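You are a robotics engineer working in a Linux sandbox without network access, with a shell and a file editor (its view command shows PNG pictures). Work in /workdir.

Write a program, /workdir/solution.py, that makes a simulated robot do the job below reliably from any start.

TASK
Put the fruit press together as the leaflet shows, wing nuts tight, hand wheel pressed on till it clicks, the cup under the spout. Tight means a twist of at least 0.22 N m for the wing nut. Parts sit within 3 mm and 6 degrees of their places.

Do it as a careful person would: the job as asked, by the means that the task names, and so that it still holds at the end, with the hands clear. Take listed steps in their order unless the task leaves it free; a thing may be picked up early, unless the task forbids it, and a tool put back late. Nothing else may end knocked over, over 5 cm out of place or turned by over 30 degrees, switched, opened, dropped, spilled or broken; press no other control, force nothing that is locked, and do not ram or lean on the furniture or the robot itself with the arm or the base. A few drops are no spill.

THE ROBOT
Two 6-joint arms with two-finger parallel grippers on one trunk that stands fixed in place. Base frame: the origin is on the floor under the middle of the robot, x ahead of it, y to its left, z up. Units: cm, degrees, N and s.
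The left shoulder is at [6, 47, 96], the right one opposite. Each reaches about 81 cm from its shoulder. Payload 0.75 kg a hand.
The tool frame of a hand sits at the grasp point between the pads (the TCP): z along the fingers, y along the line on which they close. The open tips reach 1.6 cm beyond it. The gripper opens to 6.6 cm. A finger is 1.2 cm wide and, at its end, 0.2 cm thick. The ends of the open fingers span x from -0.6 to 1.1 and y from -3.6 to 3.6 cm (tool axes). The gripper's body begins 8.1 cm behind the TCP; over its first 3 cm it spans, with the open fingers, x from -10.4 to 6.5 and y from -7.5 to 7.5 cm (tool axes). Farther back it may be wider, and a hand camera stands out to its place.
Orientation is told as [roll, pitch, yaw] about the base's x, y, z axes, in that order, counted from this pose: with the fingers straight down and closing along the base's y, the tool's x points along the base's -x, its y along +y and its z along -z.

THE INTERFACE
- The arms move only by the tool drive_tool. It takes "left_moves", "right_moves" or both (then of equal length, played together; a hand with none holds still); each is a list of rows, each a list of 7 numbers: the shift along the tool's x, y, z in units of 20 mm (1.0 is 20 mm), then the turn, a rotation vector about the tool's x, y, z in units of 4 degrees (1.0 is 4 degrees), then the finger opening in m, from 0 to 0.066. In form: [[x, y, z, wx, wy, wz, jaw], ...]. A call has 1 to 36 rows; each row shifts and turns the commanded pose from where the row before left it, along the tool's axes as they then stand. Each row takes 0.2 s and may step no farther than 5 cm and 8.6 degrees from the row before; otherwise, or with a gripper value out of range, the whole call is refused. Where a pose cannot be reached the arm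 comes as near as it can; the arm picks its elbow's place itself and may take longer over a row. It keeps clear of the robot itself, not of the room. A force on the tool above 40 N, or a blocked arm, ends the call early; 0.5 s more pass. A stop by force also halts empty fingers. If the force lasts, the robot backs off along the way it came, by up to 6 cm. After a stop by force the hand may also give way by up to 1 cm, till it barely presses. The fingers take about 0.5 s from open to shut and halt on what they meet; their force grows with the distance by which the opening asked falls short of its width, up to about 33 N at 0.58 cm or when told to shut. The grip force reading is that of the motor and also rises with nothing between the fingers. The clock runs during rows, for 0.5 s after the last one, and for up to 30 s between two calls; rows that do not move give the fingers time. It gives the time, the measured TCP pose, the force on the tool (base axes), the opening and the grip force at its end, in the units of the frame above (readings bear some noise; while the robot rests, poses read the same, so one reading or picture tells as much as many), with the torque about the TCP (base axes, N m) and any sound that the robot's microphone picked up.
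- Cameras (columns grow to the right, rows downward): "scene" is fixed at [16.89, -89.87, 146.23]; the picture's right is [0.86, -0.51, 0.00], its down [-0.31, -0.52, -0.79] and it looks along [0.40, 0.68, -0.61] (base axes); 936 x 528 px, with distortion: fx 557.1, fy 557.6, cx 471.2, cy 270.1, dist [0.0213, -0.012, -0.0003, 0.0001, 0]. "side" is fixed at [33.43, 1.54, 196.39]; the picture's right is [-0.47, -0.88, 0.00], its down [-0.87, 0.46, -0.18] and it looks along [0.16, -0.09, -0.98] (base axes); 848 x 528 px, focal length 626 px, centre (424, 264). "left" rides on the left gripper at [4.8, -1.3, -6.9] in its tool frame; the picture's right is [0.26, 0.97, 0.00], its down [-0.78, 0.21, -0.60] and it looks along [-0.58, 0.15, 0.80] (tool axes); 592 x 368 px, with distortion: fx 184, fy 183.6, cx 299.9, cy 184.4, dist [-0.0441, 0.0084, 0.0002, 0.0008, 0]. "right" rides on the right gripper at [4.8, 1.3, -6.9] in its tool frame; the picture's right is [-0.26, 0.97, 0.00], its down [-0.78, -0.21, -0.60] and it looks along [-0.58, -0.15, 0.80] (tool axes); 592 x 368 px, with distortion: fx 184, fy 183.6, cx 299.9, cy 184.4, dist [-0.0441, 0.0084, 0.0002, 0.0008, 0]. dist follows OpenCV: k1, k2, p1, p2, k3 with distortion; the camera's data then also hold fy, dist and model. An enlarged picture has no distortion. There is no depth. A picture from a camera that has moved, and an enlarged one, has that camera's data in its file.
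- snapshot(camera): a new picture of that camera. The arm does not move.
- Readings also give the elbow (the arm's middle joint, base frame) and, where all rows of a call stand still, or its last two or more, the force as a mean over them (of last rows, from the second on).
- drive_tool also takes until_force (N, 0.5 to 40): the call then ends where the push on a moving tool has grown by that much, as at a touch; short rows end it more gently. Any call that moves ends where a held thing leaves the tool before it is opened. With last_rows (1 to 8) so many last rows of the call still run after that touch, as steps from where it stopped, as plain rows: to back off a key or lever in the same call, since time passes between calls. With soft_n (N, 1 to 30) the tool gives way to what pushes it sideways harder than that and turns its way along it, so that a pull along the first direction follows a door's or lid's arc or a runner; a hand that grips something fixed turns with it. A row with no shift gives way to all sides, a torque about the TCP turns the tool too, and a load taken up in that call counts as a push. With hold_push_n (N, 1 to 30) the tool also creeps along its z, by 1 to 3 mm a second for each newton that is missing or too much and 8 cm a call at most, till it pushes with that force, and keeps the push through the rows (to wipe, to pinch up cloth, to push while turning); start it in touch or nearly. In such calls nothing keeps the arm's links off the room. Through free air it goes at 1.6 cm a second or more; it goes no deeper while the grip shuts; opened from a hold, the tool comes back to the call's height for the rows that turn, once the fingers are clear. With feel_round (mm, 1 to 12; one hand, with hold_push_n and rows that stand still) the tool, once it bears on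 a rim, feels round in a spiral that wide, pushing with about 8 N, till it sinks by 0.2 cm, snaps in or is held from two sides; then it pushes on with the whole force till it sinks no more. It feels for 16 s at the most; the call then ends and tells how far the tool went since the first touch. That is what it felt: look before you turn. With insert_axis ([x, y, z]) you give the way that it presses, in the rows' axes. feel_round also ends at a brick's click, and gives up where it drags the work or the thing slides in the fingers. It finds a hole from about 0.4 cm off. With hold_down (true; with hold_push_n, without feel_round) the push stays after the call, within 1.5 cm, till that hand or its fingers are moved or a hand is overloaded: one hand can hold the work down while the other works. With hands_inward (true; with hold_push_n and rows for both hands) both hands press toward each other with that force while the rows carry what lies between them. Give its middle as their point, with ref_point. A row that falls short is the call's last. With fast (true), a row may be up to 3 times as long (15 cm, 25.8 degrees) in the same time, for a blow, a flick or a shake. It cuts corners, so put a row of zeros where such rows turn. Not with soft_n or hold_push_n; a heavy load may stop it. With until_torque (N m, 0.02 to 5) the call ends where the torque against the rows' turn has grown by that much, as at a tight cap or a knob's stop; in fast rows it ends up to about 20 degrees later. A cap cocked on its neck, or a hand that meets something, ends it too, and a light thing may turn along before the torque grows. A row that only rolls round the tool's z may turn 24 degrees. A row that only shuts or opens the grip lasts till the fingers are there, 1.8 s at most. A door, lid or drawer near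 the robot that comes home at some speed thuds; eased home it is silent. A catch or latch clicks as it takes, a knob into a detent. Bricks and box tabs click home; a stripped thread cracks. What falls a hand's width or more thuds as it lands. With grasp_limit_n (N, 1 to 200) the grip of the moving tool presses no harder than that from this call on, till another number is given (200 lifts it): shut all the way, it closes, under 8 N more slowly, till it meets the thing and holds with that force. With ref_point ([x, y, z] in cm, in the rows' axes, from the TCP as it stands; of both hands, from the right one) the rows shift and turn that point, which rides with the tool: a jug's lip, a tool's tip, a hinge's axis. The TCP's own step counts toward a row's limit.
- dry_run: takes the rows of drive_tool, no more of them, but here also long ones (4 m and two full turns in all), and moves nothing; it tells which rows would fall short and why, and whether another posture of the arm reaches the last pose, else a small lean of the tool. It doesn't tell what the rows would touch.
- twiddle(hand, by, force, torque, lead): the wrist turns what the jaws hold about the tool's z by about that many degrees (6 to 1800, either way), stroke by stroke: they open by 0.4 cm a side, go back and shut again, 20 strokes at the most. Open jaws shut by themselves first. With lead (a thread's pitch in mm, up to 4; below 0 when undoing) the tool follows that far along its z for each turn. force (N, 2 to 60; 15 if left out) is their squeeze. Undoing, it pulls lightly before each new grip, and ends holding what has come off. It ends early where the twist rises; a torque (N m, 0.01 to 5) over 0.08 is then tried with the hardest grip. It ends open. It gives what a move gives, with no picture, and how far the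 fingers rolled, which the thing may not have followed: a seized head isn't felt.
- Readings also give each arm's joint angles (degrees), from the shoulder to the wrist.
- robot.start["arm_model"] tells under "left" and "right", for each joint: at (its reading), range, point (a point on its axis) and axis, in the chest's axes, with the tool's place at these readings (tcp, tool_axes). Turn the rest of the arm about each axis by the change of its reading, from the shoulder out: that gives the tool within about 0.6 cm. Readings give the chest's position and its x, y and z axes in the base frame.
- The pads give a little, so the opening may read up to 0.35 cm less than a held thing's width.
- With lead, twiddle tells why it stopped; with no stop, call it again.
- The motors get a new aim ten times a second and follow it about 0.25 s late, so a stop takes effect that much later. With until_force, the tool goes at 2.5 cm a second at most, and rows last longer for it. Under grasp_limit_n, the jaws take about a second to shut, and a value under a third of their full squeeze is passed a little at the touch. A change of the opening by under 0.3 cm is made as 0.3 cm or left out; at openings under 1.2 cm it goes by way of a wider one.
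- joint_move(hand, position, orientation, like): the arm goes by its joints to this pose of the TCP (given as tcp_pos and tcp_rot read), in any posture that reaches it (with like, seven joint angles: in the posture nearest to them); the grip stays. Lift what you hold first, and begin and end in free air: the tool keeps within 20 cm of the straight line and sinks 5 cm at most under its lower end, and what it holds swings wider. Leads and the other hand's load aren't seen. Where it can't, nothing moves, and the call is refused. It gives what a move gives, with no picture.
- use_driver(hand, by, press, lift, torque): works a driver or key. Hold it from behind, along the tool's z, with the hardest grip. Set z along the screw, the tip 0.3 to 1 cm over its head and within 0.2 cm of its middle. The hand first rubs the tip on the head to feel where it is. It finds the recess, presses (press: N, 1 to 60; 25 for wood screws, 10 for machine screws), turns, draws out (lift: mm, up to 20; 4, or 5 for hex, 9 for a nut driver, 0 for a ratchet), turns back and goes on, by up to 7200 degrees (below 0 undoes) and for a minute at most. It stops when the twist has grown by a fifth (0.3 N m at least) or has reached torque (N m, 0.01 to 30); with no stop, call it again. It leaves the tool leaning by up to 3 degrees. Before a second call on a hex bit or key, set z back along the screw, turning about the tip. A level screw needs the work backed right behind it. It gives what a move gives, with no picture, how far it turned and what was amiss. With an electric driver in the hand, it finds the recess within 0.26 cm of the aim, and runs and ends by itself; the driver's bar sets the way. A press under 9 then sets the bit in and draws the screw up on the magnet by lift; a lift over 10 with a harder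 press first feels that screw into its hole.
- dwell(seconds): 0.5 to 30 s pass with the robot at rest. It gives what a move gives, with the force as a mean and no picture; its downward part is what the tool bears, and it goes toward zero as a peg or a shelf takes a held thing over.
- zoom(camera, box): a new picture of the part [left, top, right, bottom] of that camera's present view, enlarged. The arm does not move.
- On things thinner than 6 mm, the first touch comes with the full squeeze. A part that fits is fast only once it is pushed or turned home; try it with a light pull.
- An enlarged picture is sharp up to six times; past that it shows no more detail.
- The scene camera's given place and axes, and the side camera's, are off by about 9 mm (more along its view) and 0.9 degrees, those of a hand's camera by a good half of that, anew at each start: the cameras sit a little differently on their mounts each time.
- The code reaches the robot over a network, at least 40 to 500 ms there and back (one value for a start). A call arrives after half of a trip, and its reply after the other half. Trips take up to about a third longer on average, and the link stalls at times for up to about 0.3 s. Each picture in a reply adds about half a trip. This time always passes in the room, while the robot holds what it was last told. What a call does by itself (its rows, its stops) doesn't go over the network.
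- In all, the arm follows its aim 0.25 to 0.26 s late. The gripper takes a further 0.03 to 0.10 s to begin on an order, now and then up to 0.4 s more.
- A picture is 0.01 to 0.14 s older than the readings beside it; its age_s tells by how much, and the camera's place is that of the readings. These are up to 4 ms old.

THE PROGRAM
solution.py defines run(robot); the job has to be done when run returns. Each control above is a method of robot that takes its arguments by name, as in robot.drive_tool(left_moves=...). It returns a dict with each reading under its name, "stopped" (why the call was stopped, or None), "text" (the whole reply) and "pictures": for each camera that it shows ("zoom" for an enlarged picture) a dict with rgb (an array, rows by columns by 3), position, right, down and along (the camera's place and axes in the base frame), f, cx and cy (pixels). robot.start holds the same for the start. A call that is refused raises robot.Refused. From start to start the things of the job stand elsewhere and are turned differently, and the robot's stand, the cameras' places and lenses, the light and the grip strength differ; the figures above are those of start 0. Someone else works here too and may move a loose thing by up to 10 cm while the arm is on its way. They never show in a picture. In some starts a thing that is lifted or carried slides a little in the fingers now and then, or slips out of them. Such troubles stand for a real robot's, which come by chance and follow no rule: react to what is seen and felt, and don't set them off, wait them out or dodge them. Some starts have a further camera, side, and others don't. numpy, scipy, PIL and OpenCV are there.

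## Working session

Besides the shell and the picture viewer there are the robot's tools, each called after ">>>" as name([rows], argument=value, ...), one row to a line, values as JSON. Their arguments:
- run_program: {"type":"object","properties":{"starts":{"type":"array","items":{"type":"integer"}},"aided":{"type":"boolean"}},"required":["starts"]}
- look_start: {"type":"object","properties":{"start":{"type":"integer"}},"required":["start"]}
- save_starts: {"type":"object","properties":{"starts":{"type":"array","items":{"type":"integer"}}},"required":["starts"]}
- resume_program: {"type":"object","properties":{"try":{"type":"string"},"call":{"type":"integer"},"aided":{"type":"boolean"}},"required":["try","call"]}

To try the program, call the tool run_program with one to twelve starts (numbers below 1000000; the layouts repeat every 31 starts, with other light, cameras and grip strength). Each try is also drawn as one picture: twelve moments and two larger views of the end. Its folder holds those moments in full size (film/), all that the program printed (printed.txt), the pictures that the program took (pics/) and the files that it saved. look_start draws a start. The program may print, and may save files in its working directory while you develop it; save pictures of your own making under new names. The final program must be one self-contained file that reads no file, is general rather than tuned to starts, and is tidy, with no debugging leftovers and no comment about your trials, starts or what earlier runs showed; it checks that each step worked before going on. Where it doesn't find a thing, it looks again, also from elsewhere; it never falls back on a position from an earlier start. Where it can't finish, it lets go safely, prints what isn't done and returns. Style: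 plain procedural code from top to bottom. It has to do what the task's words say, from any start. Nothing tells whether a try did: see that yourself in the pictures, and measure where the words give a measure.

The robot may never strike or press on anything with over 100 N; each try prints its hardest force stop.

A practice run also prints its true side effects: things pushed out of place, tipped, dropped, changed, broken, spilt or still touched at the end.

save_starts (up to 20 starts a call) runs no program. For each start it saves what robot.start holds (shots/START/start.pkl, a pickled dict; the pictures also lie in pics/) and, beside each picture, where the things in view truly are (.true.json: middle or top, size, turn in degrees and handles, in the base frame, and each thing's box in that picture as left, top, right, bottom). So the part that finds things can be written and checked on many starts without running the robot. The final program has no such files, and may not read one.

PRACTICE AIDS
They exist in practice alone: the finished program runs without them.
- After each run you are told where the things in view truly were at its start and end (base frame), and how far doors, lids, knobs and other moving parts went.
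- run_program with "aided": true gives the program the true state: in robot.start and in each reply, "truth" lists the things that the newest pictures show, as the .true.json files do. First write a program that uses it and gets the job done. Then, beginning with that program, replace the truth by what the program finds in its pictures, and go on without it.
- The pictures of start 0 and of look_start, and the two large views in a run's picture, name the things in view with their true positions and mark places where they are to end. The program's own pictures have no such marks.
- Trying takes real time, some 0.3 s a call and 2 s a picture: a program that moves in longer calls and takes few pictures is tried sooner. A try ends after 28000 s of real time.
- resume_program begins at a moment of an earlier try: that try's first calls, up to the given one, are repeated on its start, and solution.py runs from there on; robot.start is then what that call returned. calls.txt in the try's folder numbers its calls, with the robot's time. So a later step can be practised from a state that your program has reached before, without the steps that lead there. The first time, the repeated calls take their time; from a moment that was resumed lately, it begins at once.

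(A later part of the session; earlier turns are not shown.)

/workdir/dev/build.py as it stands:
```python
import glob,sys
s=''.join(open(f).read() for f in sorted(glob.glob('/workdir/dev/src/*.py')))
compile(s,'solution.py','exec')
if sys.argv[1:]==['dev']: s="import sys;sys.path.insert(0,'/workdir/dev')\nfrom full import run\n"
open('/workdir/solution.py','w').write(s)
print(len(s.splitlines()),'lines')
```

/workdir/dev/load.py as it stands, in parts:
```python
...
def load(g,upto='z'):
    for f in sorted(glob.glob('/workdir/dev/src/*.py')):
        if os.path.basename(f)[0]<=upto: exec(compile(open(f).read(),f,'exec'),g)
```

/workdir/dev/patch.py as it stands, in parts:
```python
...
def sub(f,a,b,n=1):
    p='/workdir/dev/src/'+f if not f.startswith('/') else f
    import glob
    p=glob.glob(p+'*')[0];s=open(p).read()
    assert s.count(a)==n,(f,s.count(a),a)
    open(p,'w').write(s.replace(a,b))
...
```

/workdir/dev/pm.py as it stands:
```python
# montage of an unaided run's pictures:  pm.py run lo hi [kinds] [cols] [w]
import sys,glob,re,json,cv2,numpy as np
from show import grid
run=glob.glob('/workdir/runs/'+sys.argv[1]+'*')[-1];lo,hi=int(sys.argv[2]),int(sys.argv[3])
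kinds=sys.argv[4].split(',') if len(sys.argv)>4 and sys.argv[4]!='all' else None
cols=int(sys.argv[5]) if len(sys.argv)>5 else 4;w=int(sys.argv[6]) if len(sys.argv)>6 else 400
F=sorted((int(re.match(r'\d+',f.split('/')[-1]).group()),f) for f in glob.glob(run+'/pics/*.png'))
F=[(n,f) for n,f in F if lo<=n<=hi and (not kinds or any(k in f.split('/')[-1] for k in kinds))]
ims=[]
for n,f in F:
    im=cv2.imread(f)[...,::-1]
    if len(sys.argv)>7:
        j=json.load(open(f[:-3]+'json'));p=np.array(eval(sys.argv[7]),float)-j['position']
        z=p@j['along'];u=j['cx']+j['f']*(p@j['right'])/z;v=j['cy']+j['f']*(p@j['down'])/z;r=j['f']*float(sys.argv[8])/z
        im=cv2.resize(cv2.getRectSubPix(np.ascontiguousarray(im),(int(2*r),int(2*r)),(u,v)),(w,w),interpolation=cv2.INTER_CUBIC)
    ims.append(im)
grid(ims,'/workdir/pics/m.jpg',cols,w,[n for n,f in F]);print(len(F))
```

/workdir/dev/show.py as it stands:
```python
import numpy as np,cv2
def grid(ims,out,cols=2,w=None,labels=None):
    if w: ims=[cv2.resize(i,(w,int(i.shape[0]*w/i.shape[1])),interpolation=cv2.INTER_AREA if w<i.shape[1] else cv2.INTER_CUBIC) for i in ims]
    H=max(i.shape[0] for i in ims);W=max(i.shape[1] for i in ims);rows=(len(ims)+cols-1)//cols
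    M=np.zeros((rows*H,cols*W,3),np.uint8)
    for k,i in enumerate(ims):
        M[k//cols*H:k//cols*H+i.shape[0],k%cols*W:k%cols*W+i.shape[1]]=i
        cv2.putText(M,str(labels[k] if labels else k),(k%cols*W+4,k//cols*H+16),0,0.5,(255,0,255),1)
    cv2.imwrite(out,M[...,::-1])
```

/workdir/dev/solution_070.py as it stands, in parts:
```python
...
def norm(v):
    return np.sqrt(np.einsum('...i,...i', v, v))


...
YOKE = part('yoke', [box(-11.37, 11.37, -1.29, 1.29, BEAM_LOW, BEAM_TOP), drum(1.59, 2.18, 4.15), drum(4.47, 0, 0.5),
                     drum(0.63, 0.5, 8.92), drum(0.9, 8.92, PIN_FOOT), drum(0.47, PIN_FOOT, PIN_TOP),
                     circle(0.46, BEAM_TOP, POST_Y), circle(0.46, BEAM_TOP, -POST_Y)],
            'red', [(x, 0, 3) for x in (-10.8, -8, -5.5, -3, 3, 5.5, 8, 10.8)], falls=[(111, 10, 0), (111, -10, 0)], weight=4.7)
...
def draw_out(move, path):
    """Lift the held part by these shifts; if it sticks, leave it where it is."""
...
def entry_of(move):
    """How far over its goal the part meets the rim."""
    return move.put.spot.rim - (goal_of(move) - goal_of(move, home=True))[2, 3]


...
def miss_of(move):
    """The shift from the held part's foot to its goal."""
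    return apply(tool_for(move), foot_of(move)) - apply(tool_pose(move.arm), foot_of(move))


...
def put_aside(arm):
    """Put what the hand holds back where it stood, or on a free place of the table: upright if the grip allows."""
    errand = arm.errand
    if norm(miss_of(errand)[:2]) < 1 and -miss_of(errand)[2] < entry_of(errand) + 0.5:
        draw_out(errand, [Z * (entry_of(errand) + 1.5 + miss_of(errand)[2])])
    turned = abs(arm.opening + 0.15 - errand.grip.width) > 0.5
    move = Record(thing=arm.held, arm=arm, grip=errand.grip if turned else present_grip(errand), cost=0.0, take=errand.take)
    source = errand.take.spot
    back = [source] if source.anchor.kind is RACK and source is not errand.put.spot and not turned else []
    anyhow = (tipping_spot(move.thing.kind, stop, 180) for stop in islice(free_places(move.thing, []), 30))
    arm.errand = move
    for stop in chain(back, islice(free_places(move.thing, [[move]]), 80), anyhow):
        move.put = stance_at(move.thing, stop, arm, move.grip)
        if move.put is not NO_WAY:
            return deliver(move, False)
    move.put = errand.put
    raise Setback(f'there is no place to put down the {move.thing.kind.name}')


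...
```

View /workdir/pics/m.jpg

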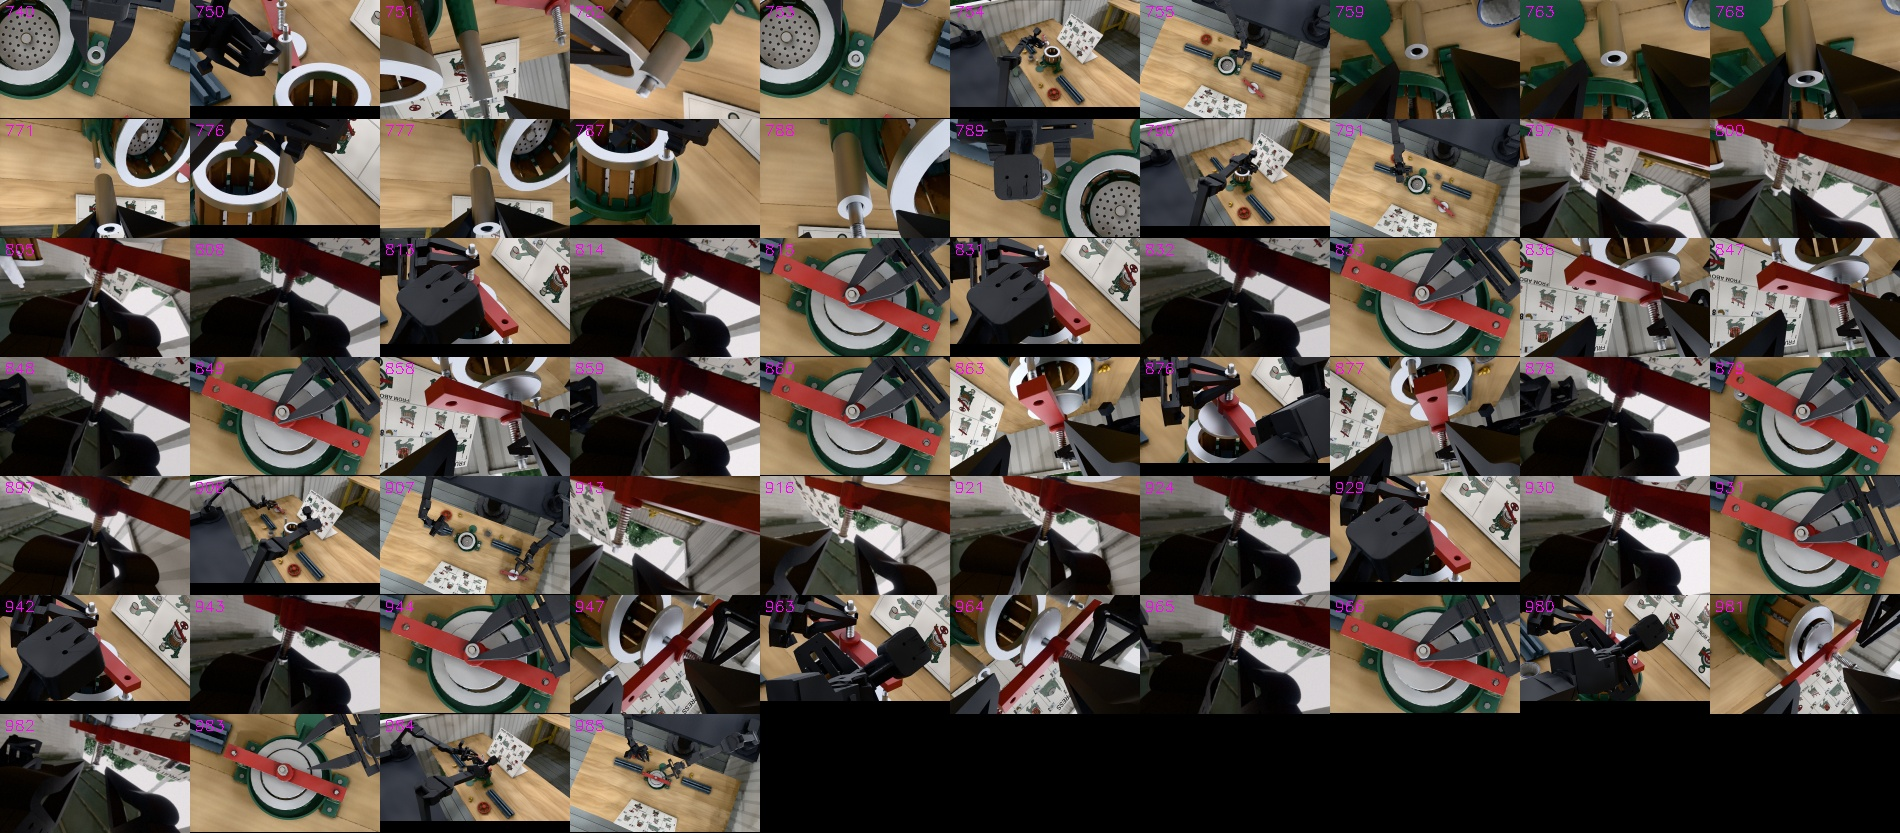

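```bash
cd /workdir/dev; sed -n 815,862p ../runs/070_start1029/calls.txt | awk '{printf "%s@%.1f:%s ",$1,$2,substr($4,1,4)}'; echo; python - <<'E'
import cv2,json,glob
from show import grid
N=[863,876,877,879,906,907];F=[glob.glob(f'/workdir/runs/070_start1029/pics/{n}_*.png')[0] for n in N]
for f in F+glob.glob('/workdir/runs/070_start1029/pics/878_*.png')+glob.glob('/workdir/runs/070_start1029/pics/859_*.png'): print(f[-14:],[round(v,1) for v in json.load(open(f[:-3]+'json'))['position']])
grid([cv2.imread(f)[...,::-1] for f in F],'/workdir/pics/m.jpg',3,620,N)
E
grep -n "def hindrances" -A12 src/*.py; grep -n "def open_air" -A22 src/h_plan.py; grep -n "def route" -A30 src/h_plan.py; grep -n "def watch" -A40 src/j_look.py
```

```text
815@1332.1:zoom 816@1332.3:zoom 817@1334.2:driv 818@1335.3:driv 819@1335.4:zoom 820@1338.0:driv 821@1340.4:driv 822@1342.8:driv 823@1345.2:driv 824@1347.7:driv 825@1350.3:driv 826@1352.7:driv 827@1353.8:driv 828@1356.2:driv 829@1358.6:driv 830@1359.6:driv 831@1359.7:zoom 832@1359.9:zoom 833@1360.1:zoom 834@1360.3:zoom 835@1366.2:driv 836@1367.9:driv 837@1368.7:join 838@1370.4:driv 839@1372.1:driv 840@1373.0:join 841@1375.0:driv 842@1376.3:driv 843@1377.2:join 844@1379.4:driv 845@1380.8:driv 846@1381.7:join 847@1383.8:driv 848@1385.2:driv 849@1386.1:join 850@1389.9:driv 851@1391.0:driv 852@1391.1:zoom 853@1393.8:driv 854@1396.3:driv 855@1398.7:driv 856@1399.9:driv 857@1400.9:driv 858@1402.4:driv 859@1405.0:driv 860@1406.0:driv 861@1406.1:snap 862@1406.3:snap 
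s/863_zoom.png [56.5, -31.9, 102.7]
s/876_zoom.png [10.8, -77.5, 163.7]
s/877_zoom.png [56.5, -31.9, 102.5]
s/879_zoom.png [64.6, -0.7, 200.6]
/906_scene.png [10.8, -77.5, 163.7]
s/907_side.png [64.6, -0.7, 200.6]
s/878_zoom.png [52.4, -8.7, 95.3]
s/859_zoom.png [52.4, -8.8, 95.3]
src/h_plan.py:414:def hindrances(arm):
src/h_plan.py-415-    other = world.arms[arm is world.arms[0]]
src/h_plan.py-416-    return scenery(shapes_of([t for t in world.things if t is not arm.held]) + room() +
src/h_plan.py-417-                   arm_shapes(other, true_joints(other), other.opening))
src/h_plan.py-418-
src/h_plan.py-419-
src/h_plan.py-420-def raised(arm, q, height):
src/h_plan.py-421-    """The posture with the tool at least that high, drawn in as far as the arm's length calls for."""
src/h_plan.py-422-    T = tool_at(arm, q)
src/h_plan.py-423-    T[2, 3] = max(T[2, 3], height)
src/h_plan.py-424-    wrist = T[:3, 3] - T[:3, 2] * HAND - arm.shoulder
src/h_plan.py-425-    too_far = norm(wrist[:2]) - np.sqrt(max(58.5 ** 2 - wrist[2] ** 2, 100))
src/h_plan.py-426-    T[:2, 3] -= unit(wrist[:2]) * max(too_far, 0)
430:def open_air(arm, start, others):
431-    """The nearest posture well clear of everything that the tool can go to in a straight line."""
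432-    T, least = tool_at(arm, start), clearance(moving_shapes(arm, start), others, ROOMY)
433-    inward = unit((arm.shoulder - T[:3, 3]) * [1, 1, 0])
434-    ways = [Z, -T[:3, 2], Z - T[:3, 2], 3 * Z + inward, Z + inward] + [apply(at(yaw=a), inward + Z / 2) for a in range(0, 360, 40)]
435-    best, cost = start, 12 * (ROOMY - least)
436-    for way in ways:
437-        q, worst = start, least
438-        for length in np.arange(1.0, min(cost, 14)):
439-            last, q = q, joints_for(arm, shifted(T, unit(way) * length), q)
440-            room = clearance(moving_shapes(arm, q), others, ROOMY)
441-            worst = min(worst, room)
442-            if excess(arm, q) > excess(arm, last) or np.abs(q - last).max() > 25 or worst < min(least - 0.15, 0.5):
443-                break
444-            if length + 12 * (ROOMY - room) + 8 * (least - worst) < cost:
445-                best, cost = q, length + 12 * (ROOMY - room) + 8 * (least - worst)
446-    return best
447-
448-
449-def joint_path(a, b, steps):
450-    """Postures from a to b. Where the wrist passes through straight the forearm can't be steered, so it stops rolling."""
451-    shares = np.linspace(0, 1, steps + 1)
452-    path = a + np.outer(shares, b - a)
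460:def route(arm, start, goal, others):
461-    """Postures that lead from start to goal clear of everything: straight, over the top, or found by trial."""
462-    ends = [(tool_at(arm, q)[:3, 3], clearance(moving_shapes(arm, q), others, 2.0)) for q in (start, goal)]
463-    leeway = max(0.5, excess(arm, start), excess(arm, goal)) + 0.01
464-
465-    def passable(a, b, margin):
466-        steps = 2 + int(np.abs(b - a) @ REACHES / 2.5)
467-        if min(abs(a[4]), abs(b[4])) < 10 and abs(b[3] - a[3]) > 30 + 2 * abs(b[4] - a[4]) or a[4] * b[4] < 0 and abs(b[4] - a[4]) < 20 < abs(b[3] - a[3]):
468-            return False
469-        for q in joint_path(a, b, steps)[1:][world.random.permutation(steps)]:
470-            tcp = tool_at(arm, q)[:3, 3]
471-            need = min([margin] + [least - 0.4 + 0.06 * margin * norm(tcp - p) for p, least in ends])
472-            if excess(arm, q) > leeway or clearance(moving_shapes(arm, q), others, margin) < need:
473-                return False
474-        return True
475-
476-    for margin in (2.5, 1.5):
477-        for way in [[]] + [[raised(arm, start, z), raised(arm, goal, z)] for z in (88, 94, 100, 106, 112, 120)]:
478-            stops = [start] + way + [goal]
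479-            if all(passable(a, b, margin) for a, b in zip(stops, stops[1:])):
480-                return [b for a, b in zip(stops, stops[1:]) if np.abs(b - a).max() > 0.01]
481-    trees = [[start]], [[goal]]
482-    for k in range(800):
483-        own, aim = trees[k % 2], (start + goal + PARK) / 3 + world.random.normal(size=6) * 35
484-        path = min(own, key=lambda path: np.abs(path[-1] - aim) @ REACHES)
485-        q = path[-1] + (aim - path[-1]) * min(world.random.uniform(3, 25) / (np.abs(aim - path[-1]) @ REACHES), 1)
486-        if passable(path[-1], q, 1.5):
487-            own.append(path + [q])
488-            rest = min(trees[1 - k % 2], key=lambda path: np.abs(path[-1] - q) @ REACHES)
489-            if passable(q, rest[-1], 1.5):
490-                left, stops = (own[-1] + rest[::-1])[::-1 if k % 2 else 1], []
150:def watch(arm, points, but=None, across=np.zeros(3)):
151-    """Take the hand to where its camera has the points in open view, if possible looking across that direction."""
152-    centre, size = points.mean(0), norm(points - points.mean(0)).max()
153-    azimuth, dip, roll, far = [g.ravel() for g in np.meshgrid(range(0, 360, 20), (10, 25, 40, 55, 70, 85), range(0, 360, 45), (15, 23, 34))]
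154-    sight = turns(2, azimuth) @ turns(1, 90 + dip)
155-    R = sight @ turns(2, roll) @ turns(1, 18)
156-    Q = joints_for(arm, pose(R, centre - sight[:, :, 2] * (far + size)[:, None] - R @ arm.camera.T[:3, 3]))
157-    costs = strain(arm, Q) + norm(Q - arm.q) / 150 + far / 12 + 4 * (sight[:, :, 2] @ across) ** 2 + (not across.any()) * (85 - dip) / 40
158-    mate = other_arm(arm)
159-    others, mates, best = hindrances(arm), scenery(arm_shapes(mate, true_joints(mate), mate.opening)), (np.inf, None)
160-    for k in np.argsort(costs)[:300]:
161-        if costs[k] < best[0] and all(clearance(moving_shapes(arm, Q[k]), near, room + 1) > room for near, room in ((mates, 6.5), (others, 3.5))):
162-            seen = sees(arm.camera, points, {**present_stance(), arm.name: (Q[k] - world.x[arm.error], arm.opening)}, but)
163-            if seen > 0.4 and costs[k] + 8 * (1 - seen) < best[0]:
164-                best = costs[k] + 8 * (1 - seen), Q[k]
165-    if best[1] is not None:
166-        travel(arm, best[1])
167-        rest(arm)
168-    return best[1] is not None
169-
170-
171-def free_arms(point):
172-    return sorted([arm for arm in world.arms if not arm.held], key=lambda arm: norm(point - arm.shoulder))
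173-
174-
175-def best_guess(thing, views, rough, ways, others):
176-    """How the thing lies near the rough pose, on the table or propped on the others: its pose, score and standard deviations."""
177-    kind = thing.kind
178-    area = apply(rough, kind.middle)[:2] + [[-3, -3], [3, 3]]
179-    guesses = [(*search(kind, views, area, [way])[0], FLAT_ON_TABLE) for way in ways]
180-    if len(ways) == 1:
181-        return guesses[0]
182-    for way in ways if clearance([(kind, rough)], others, 1.5) < 1.5 else []:
183-        T, score = search(kind, views, area, [way], True)[0]
184-        guesses += [(T, score - 0.2, PROPPED)] if abs(clearance([(kind, T)], others, 0.5, -0.5)) < 0.5 else []
185-    return max(guesses, key=lambda guess: guess[1] + 3 * agreement(thing, guess[0], views, guess[2]) - 0.3 * overturned(kind, guess[0]))
186-
187-
188-def confirm(thing, rough, ways):
189-    """Take a close look at what may be the thing. If it is, it joins the world's things."""
190-    kind, others = thing.kind, scenery(shapes_of(world.things))
```

View /workdir/pics/m.jpg

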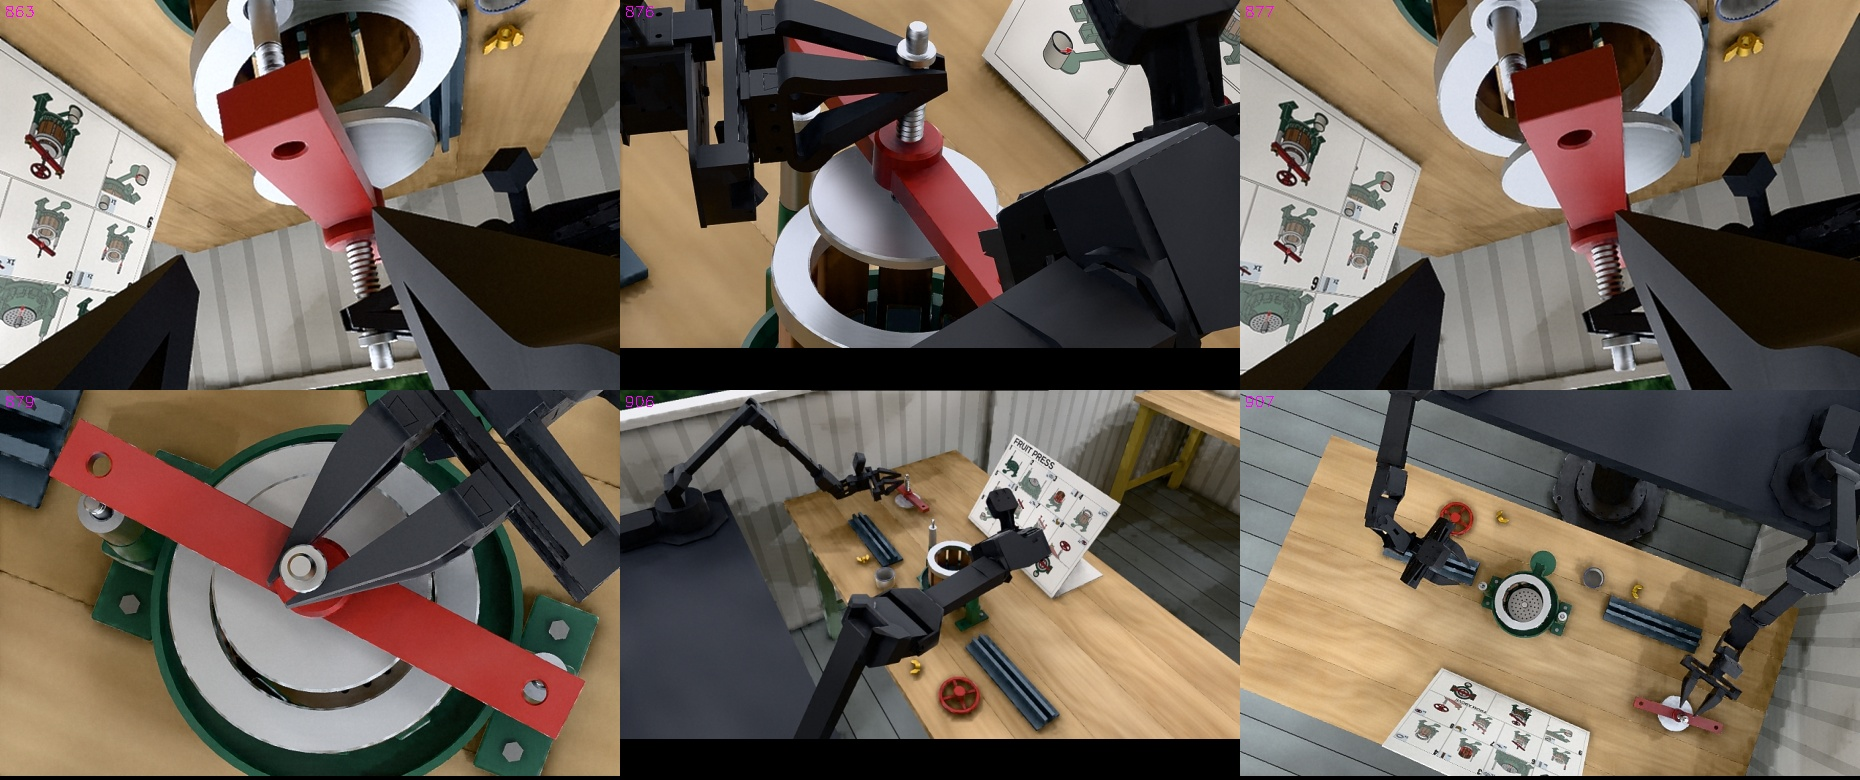

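```bash
cd /workdir; cat > solution.py <<'E'
def run(robot):
    print(robot.start['text'][:1500])
    for cam in ('scene','side','left','right'):
        robot.snapshot(camera=cam)
    robot.zoom(camera='scene',box=[300,100,700,340])
E
```

```text
(no output)
```

>>> resume_program(try="070_start1029", call=835)

```text
start 1029: the program ran to its end; ended at 1367 s after 5 calls; force stops 1, the hardest at 40 N; side effects: fp yoke is still touched; picture: runs/071_start1029/film.png
truly, at the start (base frame, cm): oak stave middle [53.5, 33.1, 79.3], turned -89.0 degrees; oak stave middle [53.6, 27.9, 79.3], turned -89.0 degrees; oak stave middle [53.6, 22.7, 79.3], turned -89.0 degrees; oak stave middle [53.7, 17.5, 79.3], turned -89.0 degrees; oak stave middle [53.7, 12.3, 79.3], turned -89.0 degrees; oak stave middle [57.8, -28.2, 79.3], turned -89.0 degrees; oak stave middle [57.9, -33.4, 79.3], turned -89.0 degrees; oak stave middle [58.0, -38.6, 79.3], turned -89.0 degrees; oak stave middle [58.1, -43.8, 79.3], turned -89.0 degrees; oak stave middle [58.2, -49.0, 79.3], turned -89.0 degrees; post sleeve middle [48.6, -4.4, 77.0], turned -123.0 degrees; post sleeve middle [54.9, -22.1, 77.0], turned -131.0 degrees; strainer disc middle [41.2, 33.0, 75.5], turned -10.0 degrees; basket hoop middle [77.0, -44.4, 74.7], turned 71.0 degrees; press yoke middle [69.9, 17.0, 79.3], turned 71.0 degrees; enamel juice cup middle [47.1, 3.9, 75.9], turned -102.0 degrees
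truly, at the end (base frame, cm): oak stave middle [54.7, -8.3, 84.1], turned -108.0 degrees; oak stave middle [56.7, -14.6, 84.1], turned 144.0 degrees; oak stave middle [56.7, -5.5, 84.1], turned -144.0 degrees; oak stave middle [60.0, -15.6, 84.1], turned -179.0 degrees; oak stave middle [54.7, -11.7, 84.1], turned -72.0 degrees; oak stave middle [65.3, -8.3, 84.1], turned -72.0 degrees; oak stave middle [60.0, -4.4, 84.1], turned 179.0 degrees; oak stave middle [63.3, -14.5, 84.1], turned -144.0 degrees; oak stave middle [63.3, -5.4, 84.1], turned -36.0 degrees; oak stave middle [65.3, -11.7, 84.1], turned -108.0 degrees; post sleeve middle [60.0, -19.8, 88.8], turned -114.0 degrees; post sleeve middle [60.0, -0.2, 88.8], turned -139.0 degrees; strainer disc middle [60.2, -9.9, 81.1], turned -81.0 degrees; basket hoop middle [60.0, -10.1, 88.2], turned 42.0 degrees; press yoke middle [58.2, -9.5, 96.4], turned 76.0 degrees; enamel juice cup middle [47.1, 3.9, 75.9], turned -102.0 degrees
t: 1366.2
left_tcp_pos: [57.13, -10.51, 99.5]
left_tcp_rot: [162.8, -83.2, 166.7]
left_ft_force: [-6.0, 7.4, 0.0]
left_ft_torque: [0.14, -0.07, 0.08]
left_finger_gap: 0.99
left_finger_force: 32.7
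left_joint angles: [54.3, 62.3, 0.0, 42.1, 50.1, -31.5, -50.5]
left_elbow: [23.11, 23.2, 104.68]
right_tcp_pos: [59.59, -23.91, 101.45]
right_tcp_rot: [3.9, -48.1, 73.9]
right_ft_force: [-2.6, -0.3, -1.3]
right_ft_torque: [0.01, -0.03, -0.04]
right_finger_gap: 4.03
right_finger_force: 0.1
right_joint angles: [9.5, 33.8, 0.0, 61.7, 47.6, 71.3, -76.9]
right_elbow: [27.3, -43.38, 117.59]
left joints allow a turn about the tool's z of: [120.0, -220.0]
chest position: [0.01, -0.01, 95.98]
chest axes: [[1.0, 0.0, 0.0], [0.0, 1.0, 0.0], [0.0, 0.0, 1.0]]
stops so far: 1, the hardest at 40 N
stopped in row 3 (left hand): the force on the tool passed its limit at 40 N (the readings are from after the stop); the commanded pose is now the measured one
```

```bash
cd /workdir; cp dev/solution_070.py solution.py; ls -d runs/07*/ | tail -2; ls runs/071*/pics | tail -20
```

```text
runs/070_start1035/
runs/071_start1029/
893_scene.json
893_scene.png
894_side.json
894_side.png
895_left.json
895_left.png
896_right.json
896_right.png
897_zoom.json
897_zoom.png
```

```bash
cd /workdir; cmp solution.py dev/solution_070.py && echo "solution.py is the tested program"; cd dev; python pm.py 071_start1029 890 900 all 3 620
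```

```text
solution.py is the tested program
5
```

View /workdir/pics/m.jpg

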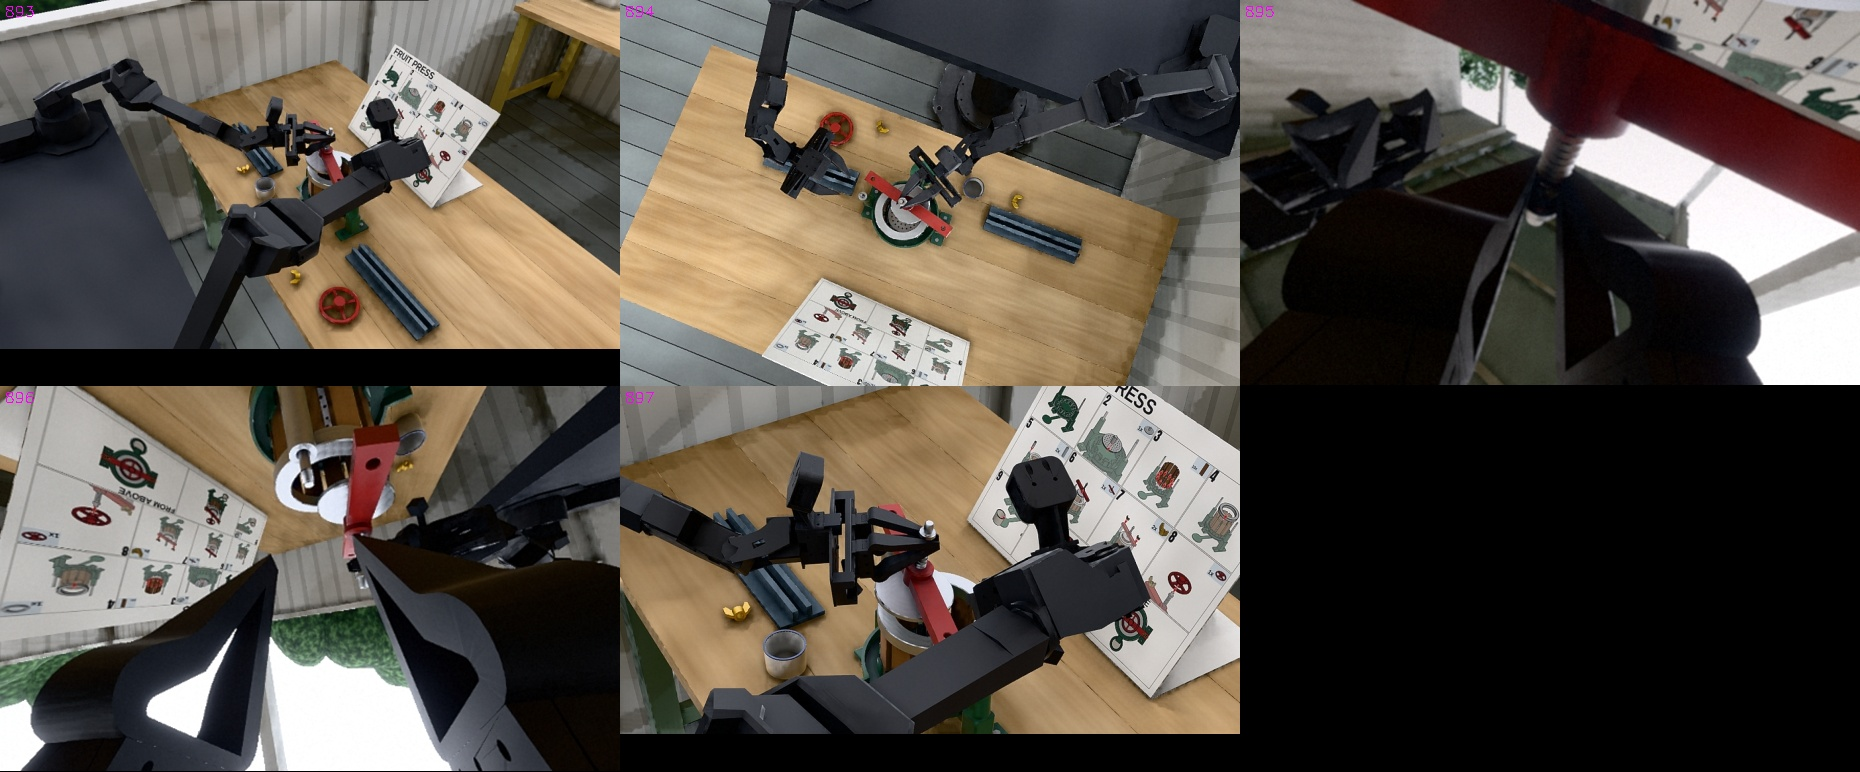

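```bash
cd /workdir/dev; sed -n '/where the parts belong/,$p' src/h_plan.py | head -30; cat > p44.py <<'E'
from patch import *
sub('k_','''    """Put what the hand holds back where it stood, or on a free place of the table: upright if the grip allows."""
    errand = arm.errand
    if norm(miss_of(errand)[:2]) < 1 and -miss_of(errand)[2] < entry_of(errand) + 0.5:
        draw_out(errand, [Z * (entry_of(errand) + 1.5 + miss_of(errand)[2])])
''','''    """Put what the hand holds back where it stood, or on a free place of the table: upright if the grip allows.
    It is first lifted out of its seat; the yoke farther, as it may hang askew on one post."""
    errand, leeway = arm.errand, 3 if arm.held.kind is YOKE else 1
    if norm(miss_of(errand)[:2]) < leeway and -miss_of(errand)[2] < entry_of(errand) + leeway - 0.5:
        draw_out(errand, [Z * (entry_of(errand) + leeway + 0.5 + miss_of(errand)[2])])
''')
E
python p44.py; python build.py; cd ..; diff dev/solution_070.py solution.py; cp solution.py dev/solution_072.py; python -c "import solution; print('imports')"; rm -rf __pycache__
```

```text
# ---------------------------------------------------------------- where the parts belong

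def seat(home, alike, rim, path=None, askew=((0, 0, 0, 0, 0),), anchor=None, **traits):
    """The spot of a part whose home lies that far under a rim. Rows of askew hold a rise, a turn and their cost."""
    anchor = anchor or world.base
    home = place(anchor) @ home
    return spot([home @ pose(rot(row[1:4]), Z * row[0]) @ S for row in askew for S in alike], path or [Z * (rim + 0.6) / 2, Z * (rim + 0.6)],
                np.repeat([row[4] for row in askew], len(alike)), homes=[home @ S for _ in askew for S in alike], rim=rim, anchor=anchor, **traits)


def strainer_seat():
    return seat(at(z=TRAY_FLOOR), ROUND, POCKET_TOP - TRAY_FLOOR)


def hoop_seat():
    return seat(at(z=HOOP_HOME), ROUND, TRAY_FLOOR + STAVE_LENGTH - HOOP_HOME)


def sleeve_seat(side=1):
    return seat(at(0, side * POST_Y, COLUMN_TOP), ROUND, POST_TOP - COLUMN_TOP)


def yoke_seat():
    return seat(at(z=YOKE_HOME, yaw=90), HALVES, POST_TOP - YOKE_HOME - BEAM_LOW)


def cup_seat():
    return seat(at(PAD_X, 0, PAD_TOP), ROUND, 0, slide_out(-X * 2.6))


2652 lines
2284,2287c2284,2288
<     """Put what the hand holds back where it stood, or on a free place of the table: upright if the grip allows."""
<     errand = arm.errand
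<     if norm(miss_of(errand)[:2]) < 1 and -miss_of(errand)[2] < entry_of(errand) + 0.5:
<         draw_out(errand, [Z * (entry_of(errand) + 1.5 + miss_of(errand)[2])])
---
>     """Put what the hand holds back where it stood, or on a free place of the table: upright if the grip allows.
>     It is first lifted out of its seat; the yoke farther, as it may hang askew on one post."""
>     errand, leeway = arm.errand, 3 if arm.held.kind is YOKE else 1
>     if norm(miss_of(errand)[:2]) < leeway and -miss_of(errand)[2] < entry_of(errand) + leeway - 0.5:
>         draw_out(errand, [Z * (entry_of(errand) + leeway + 0.5 + miss_of(errand)[2])])
imports
```

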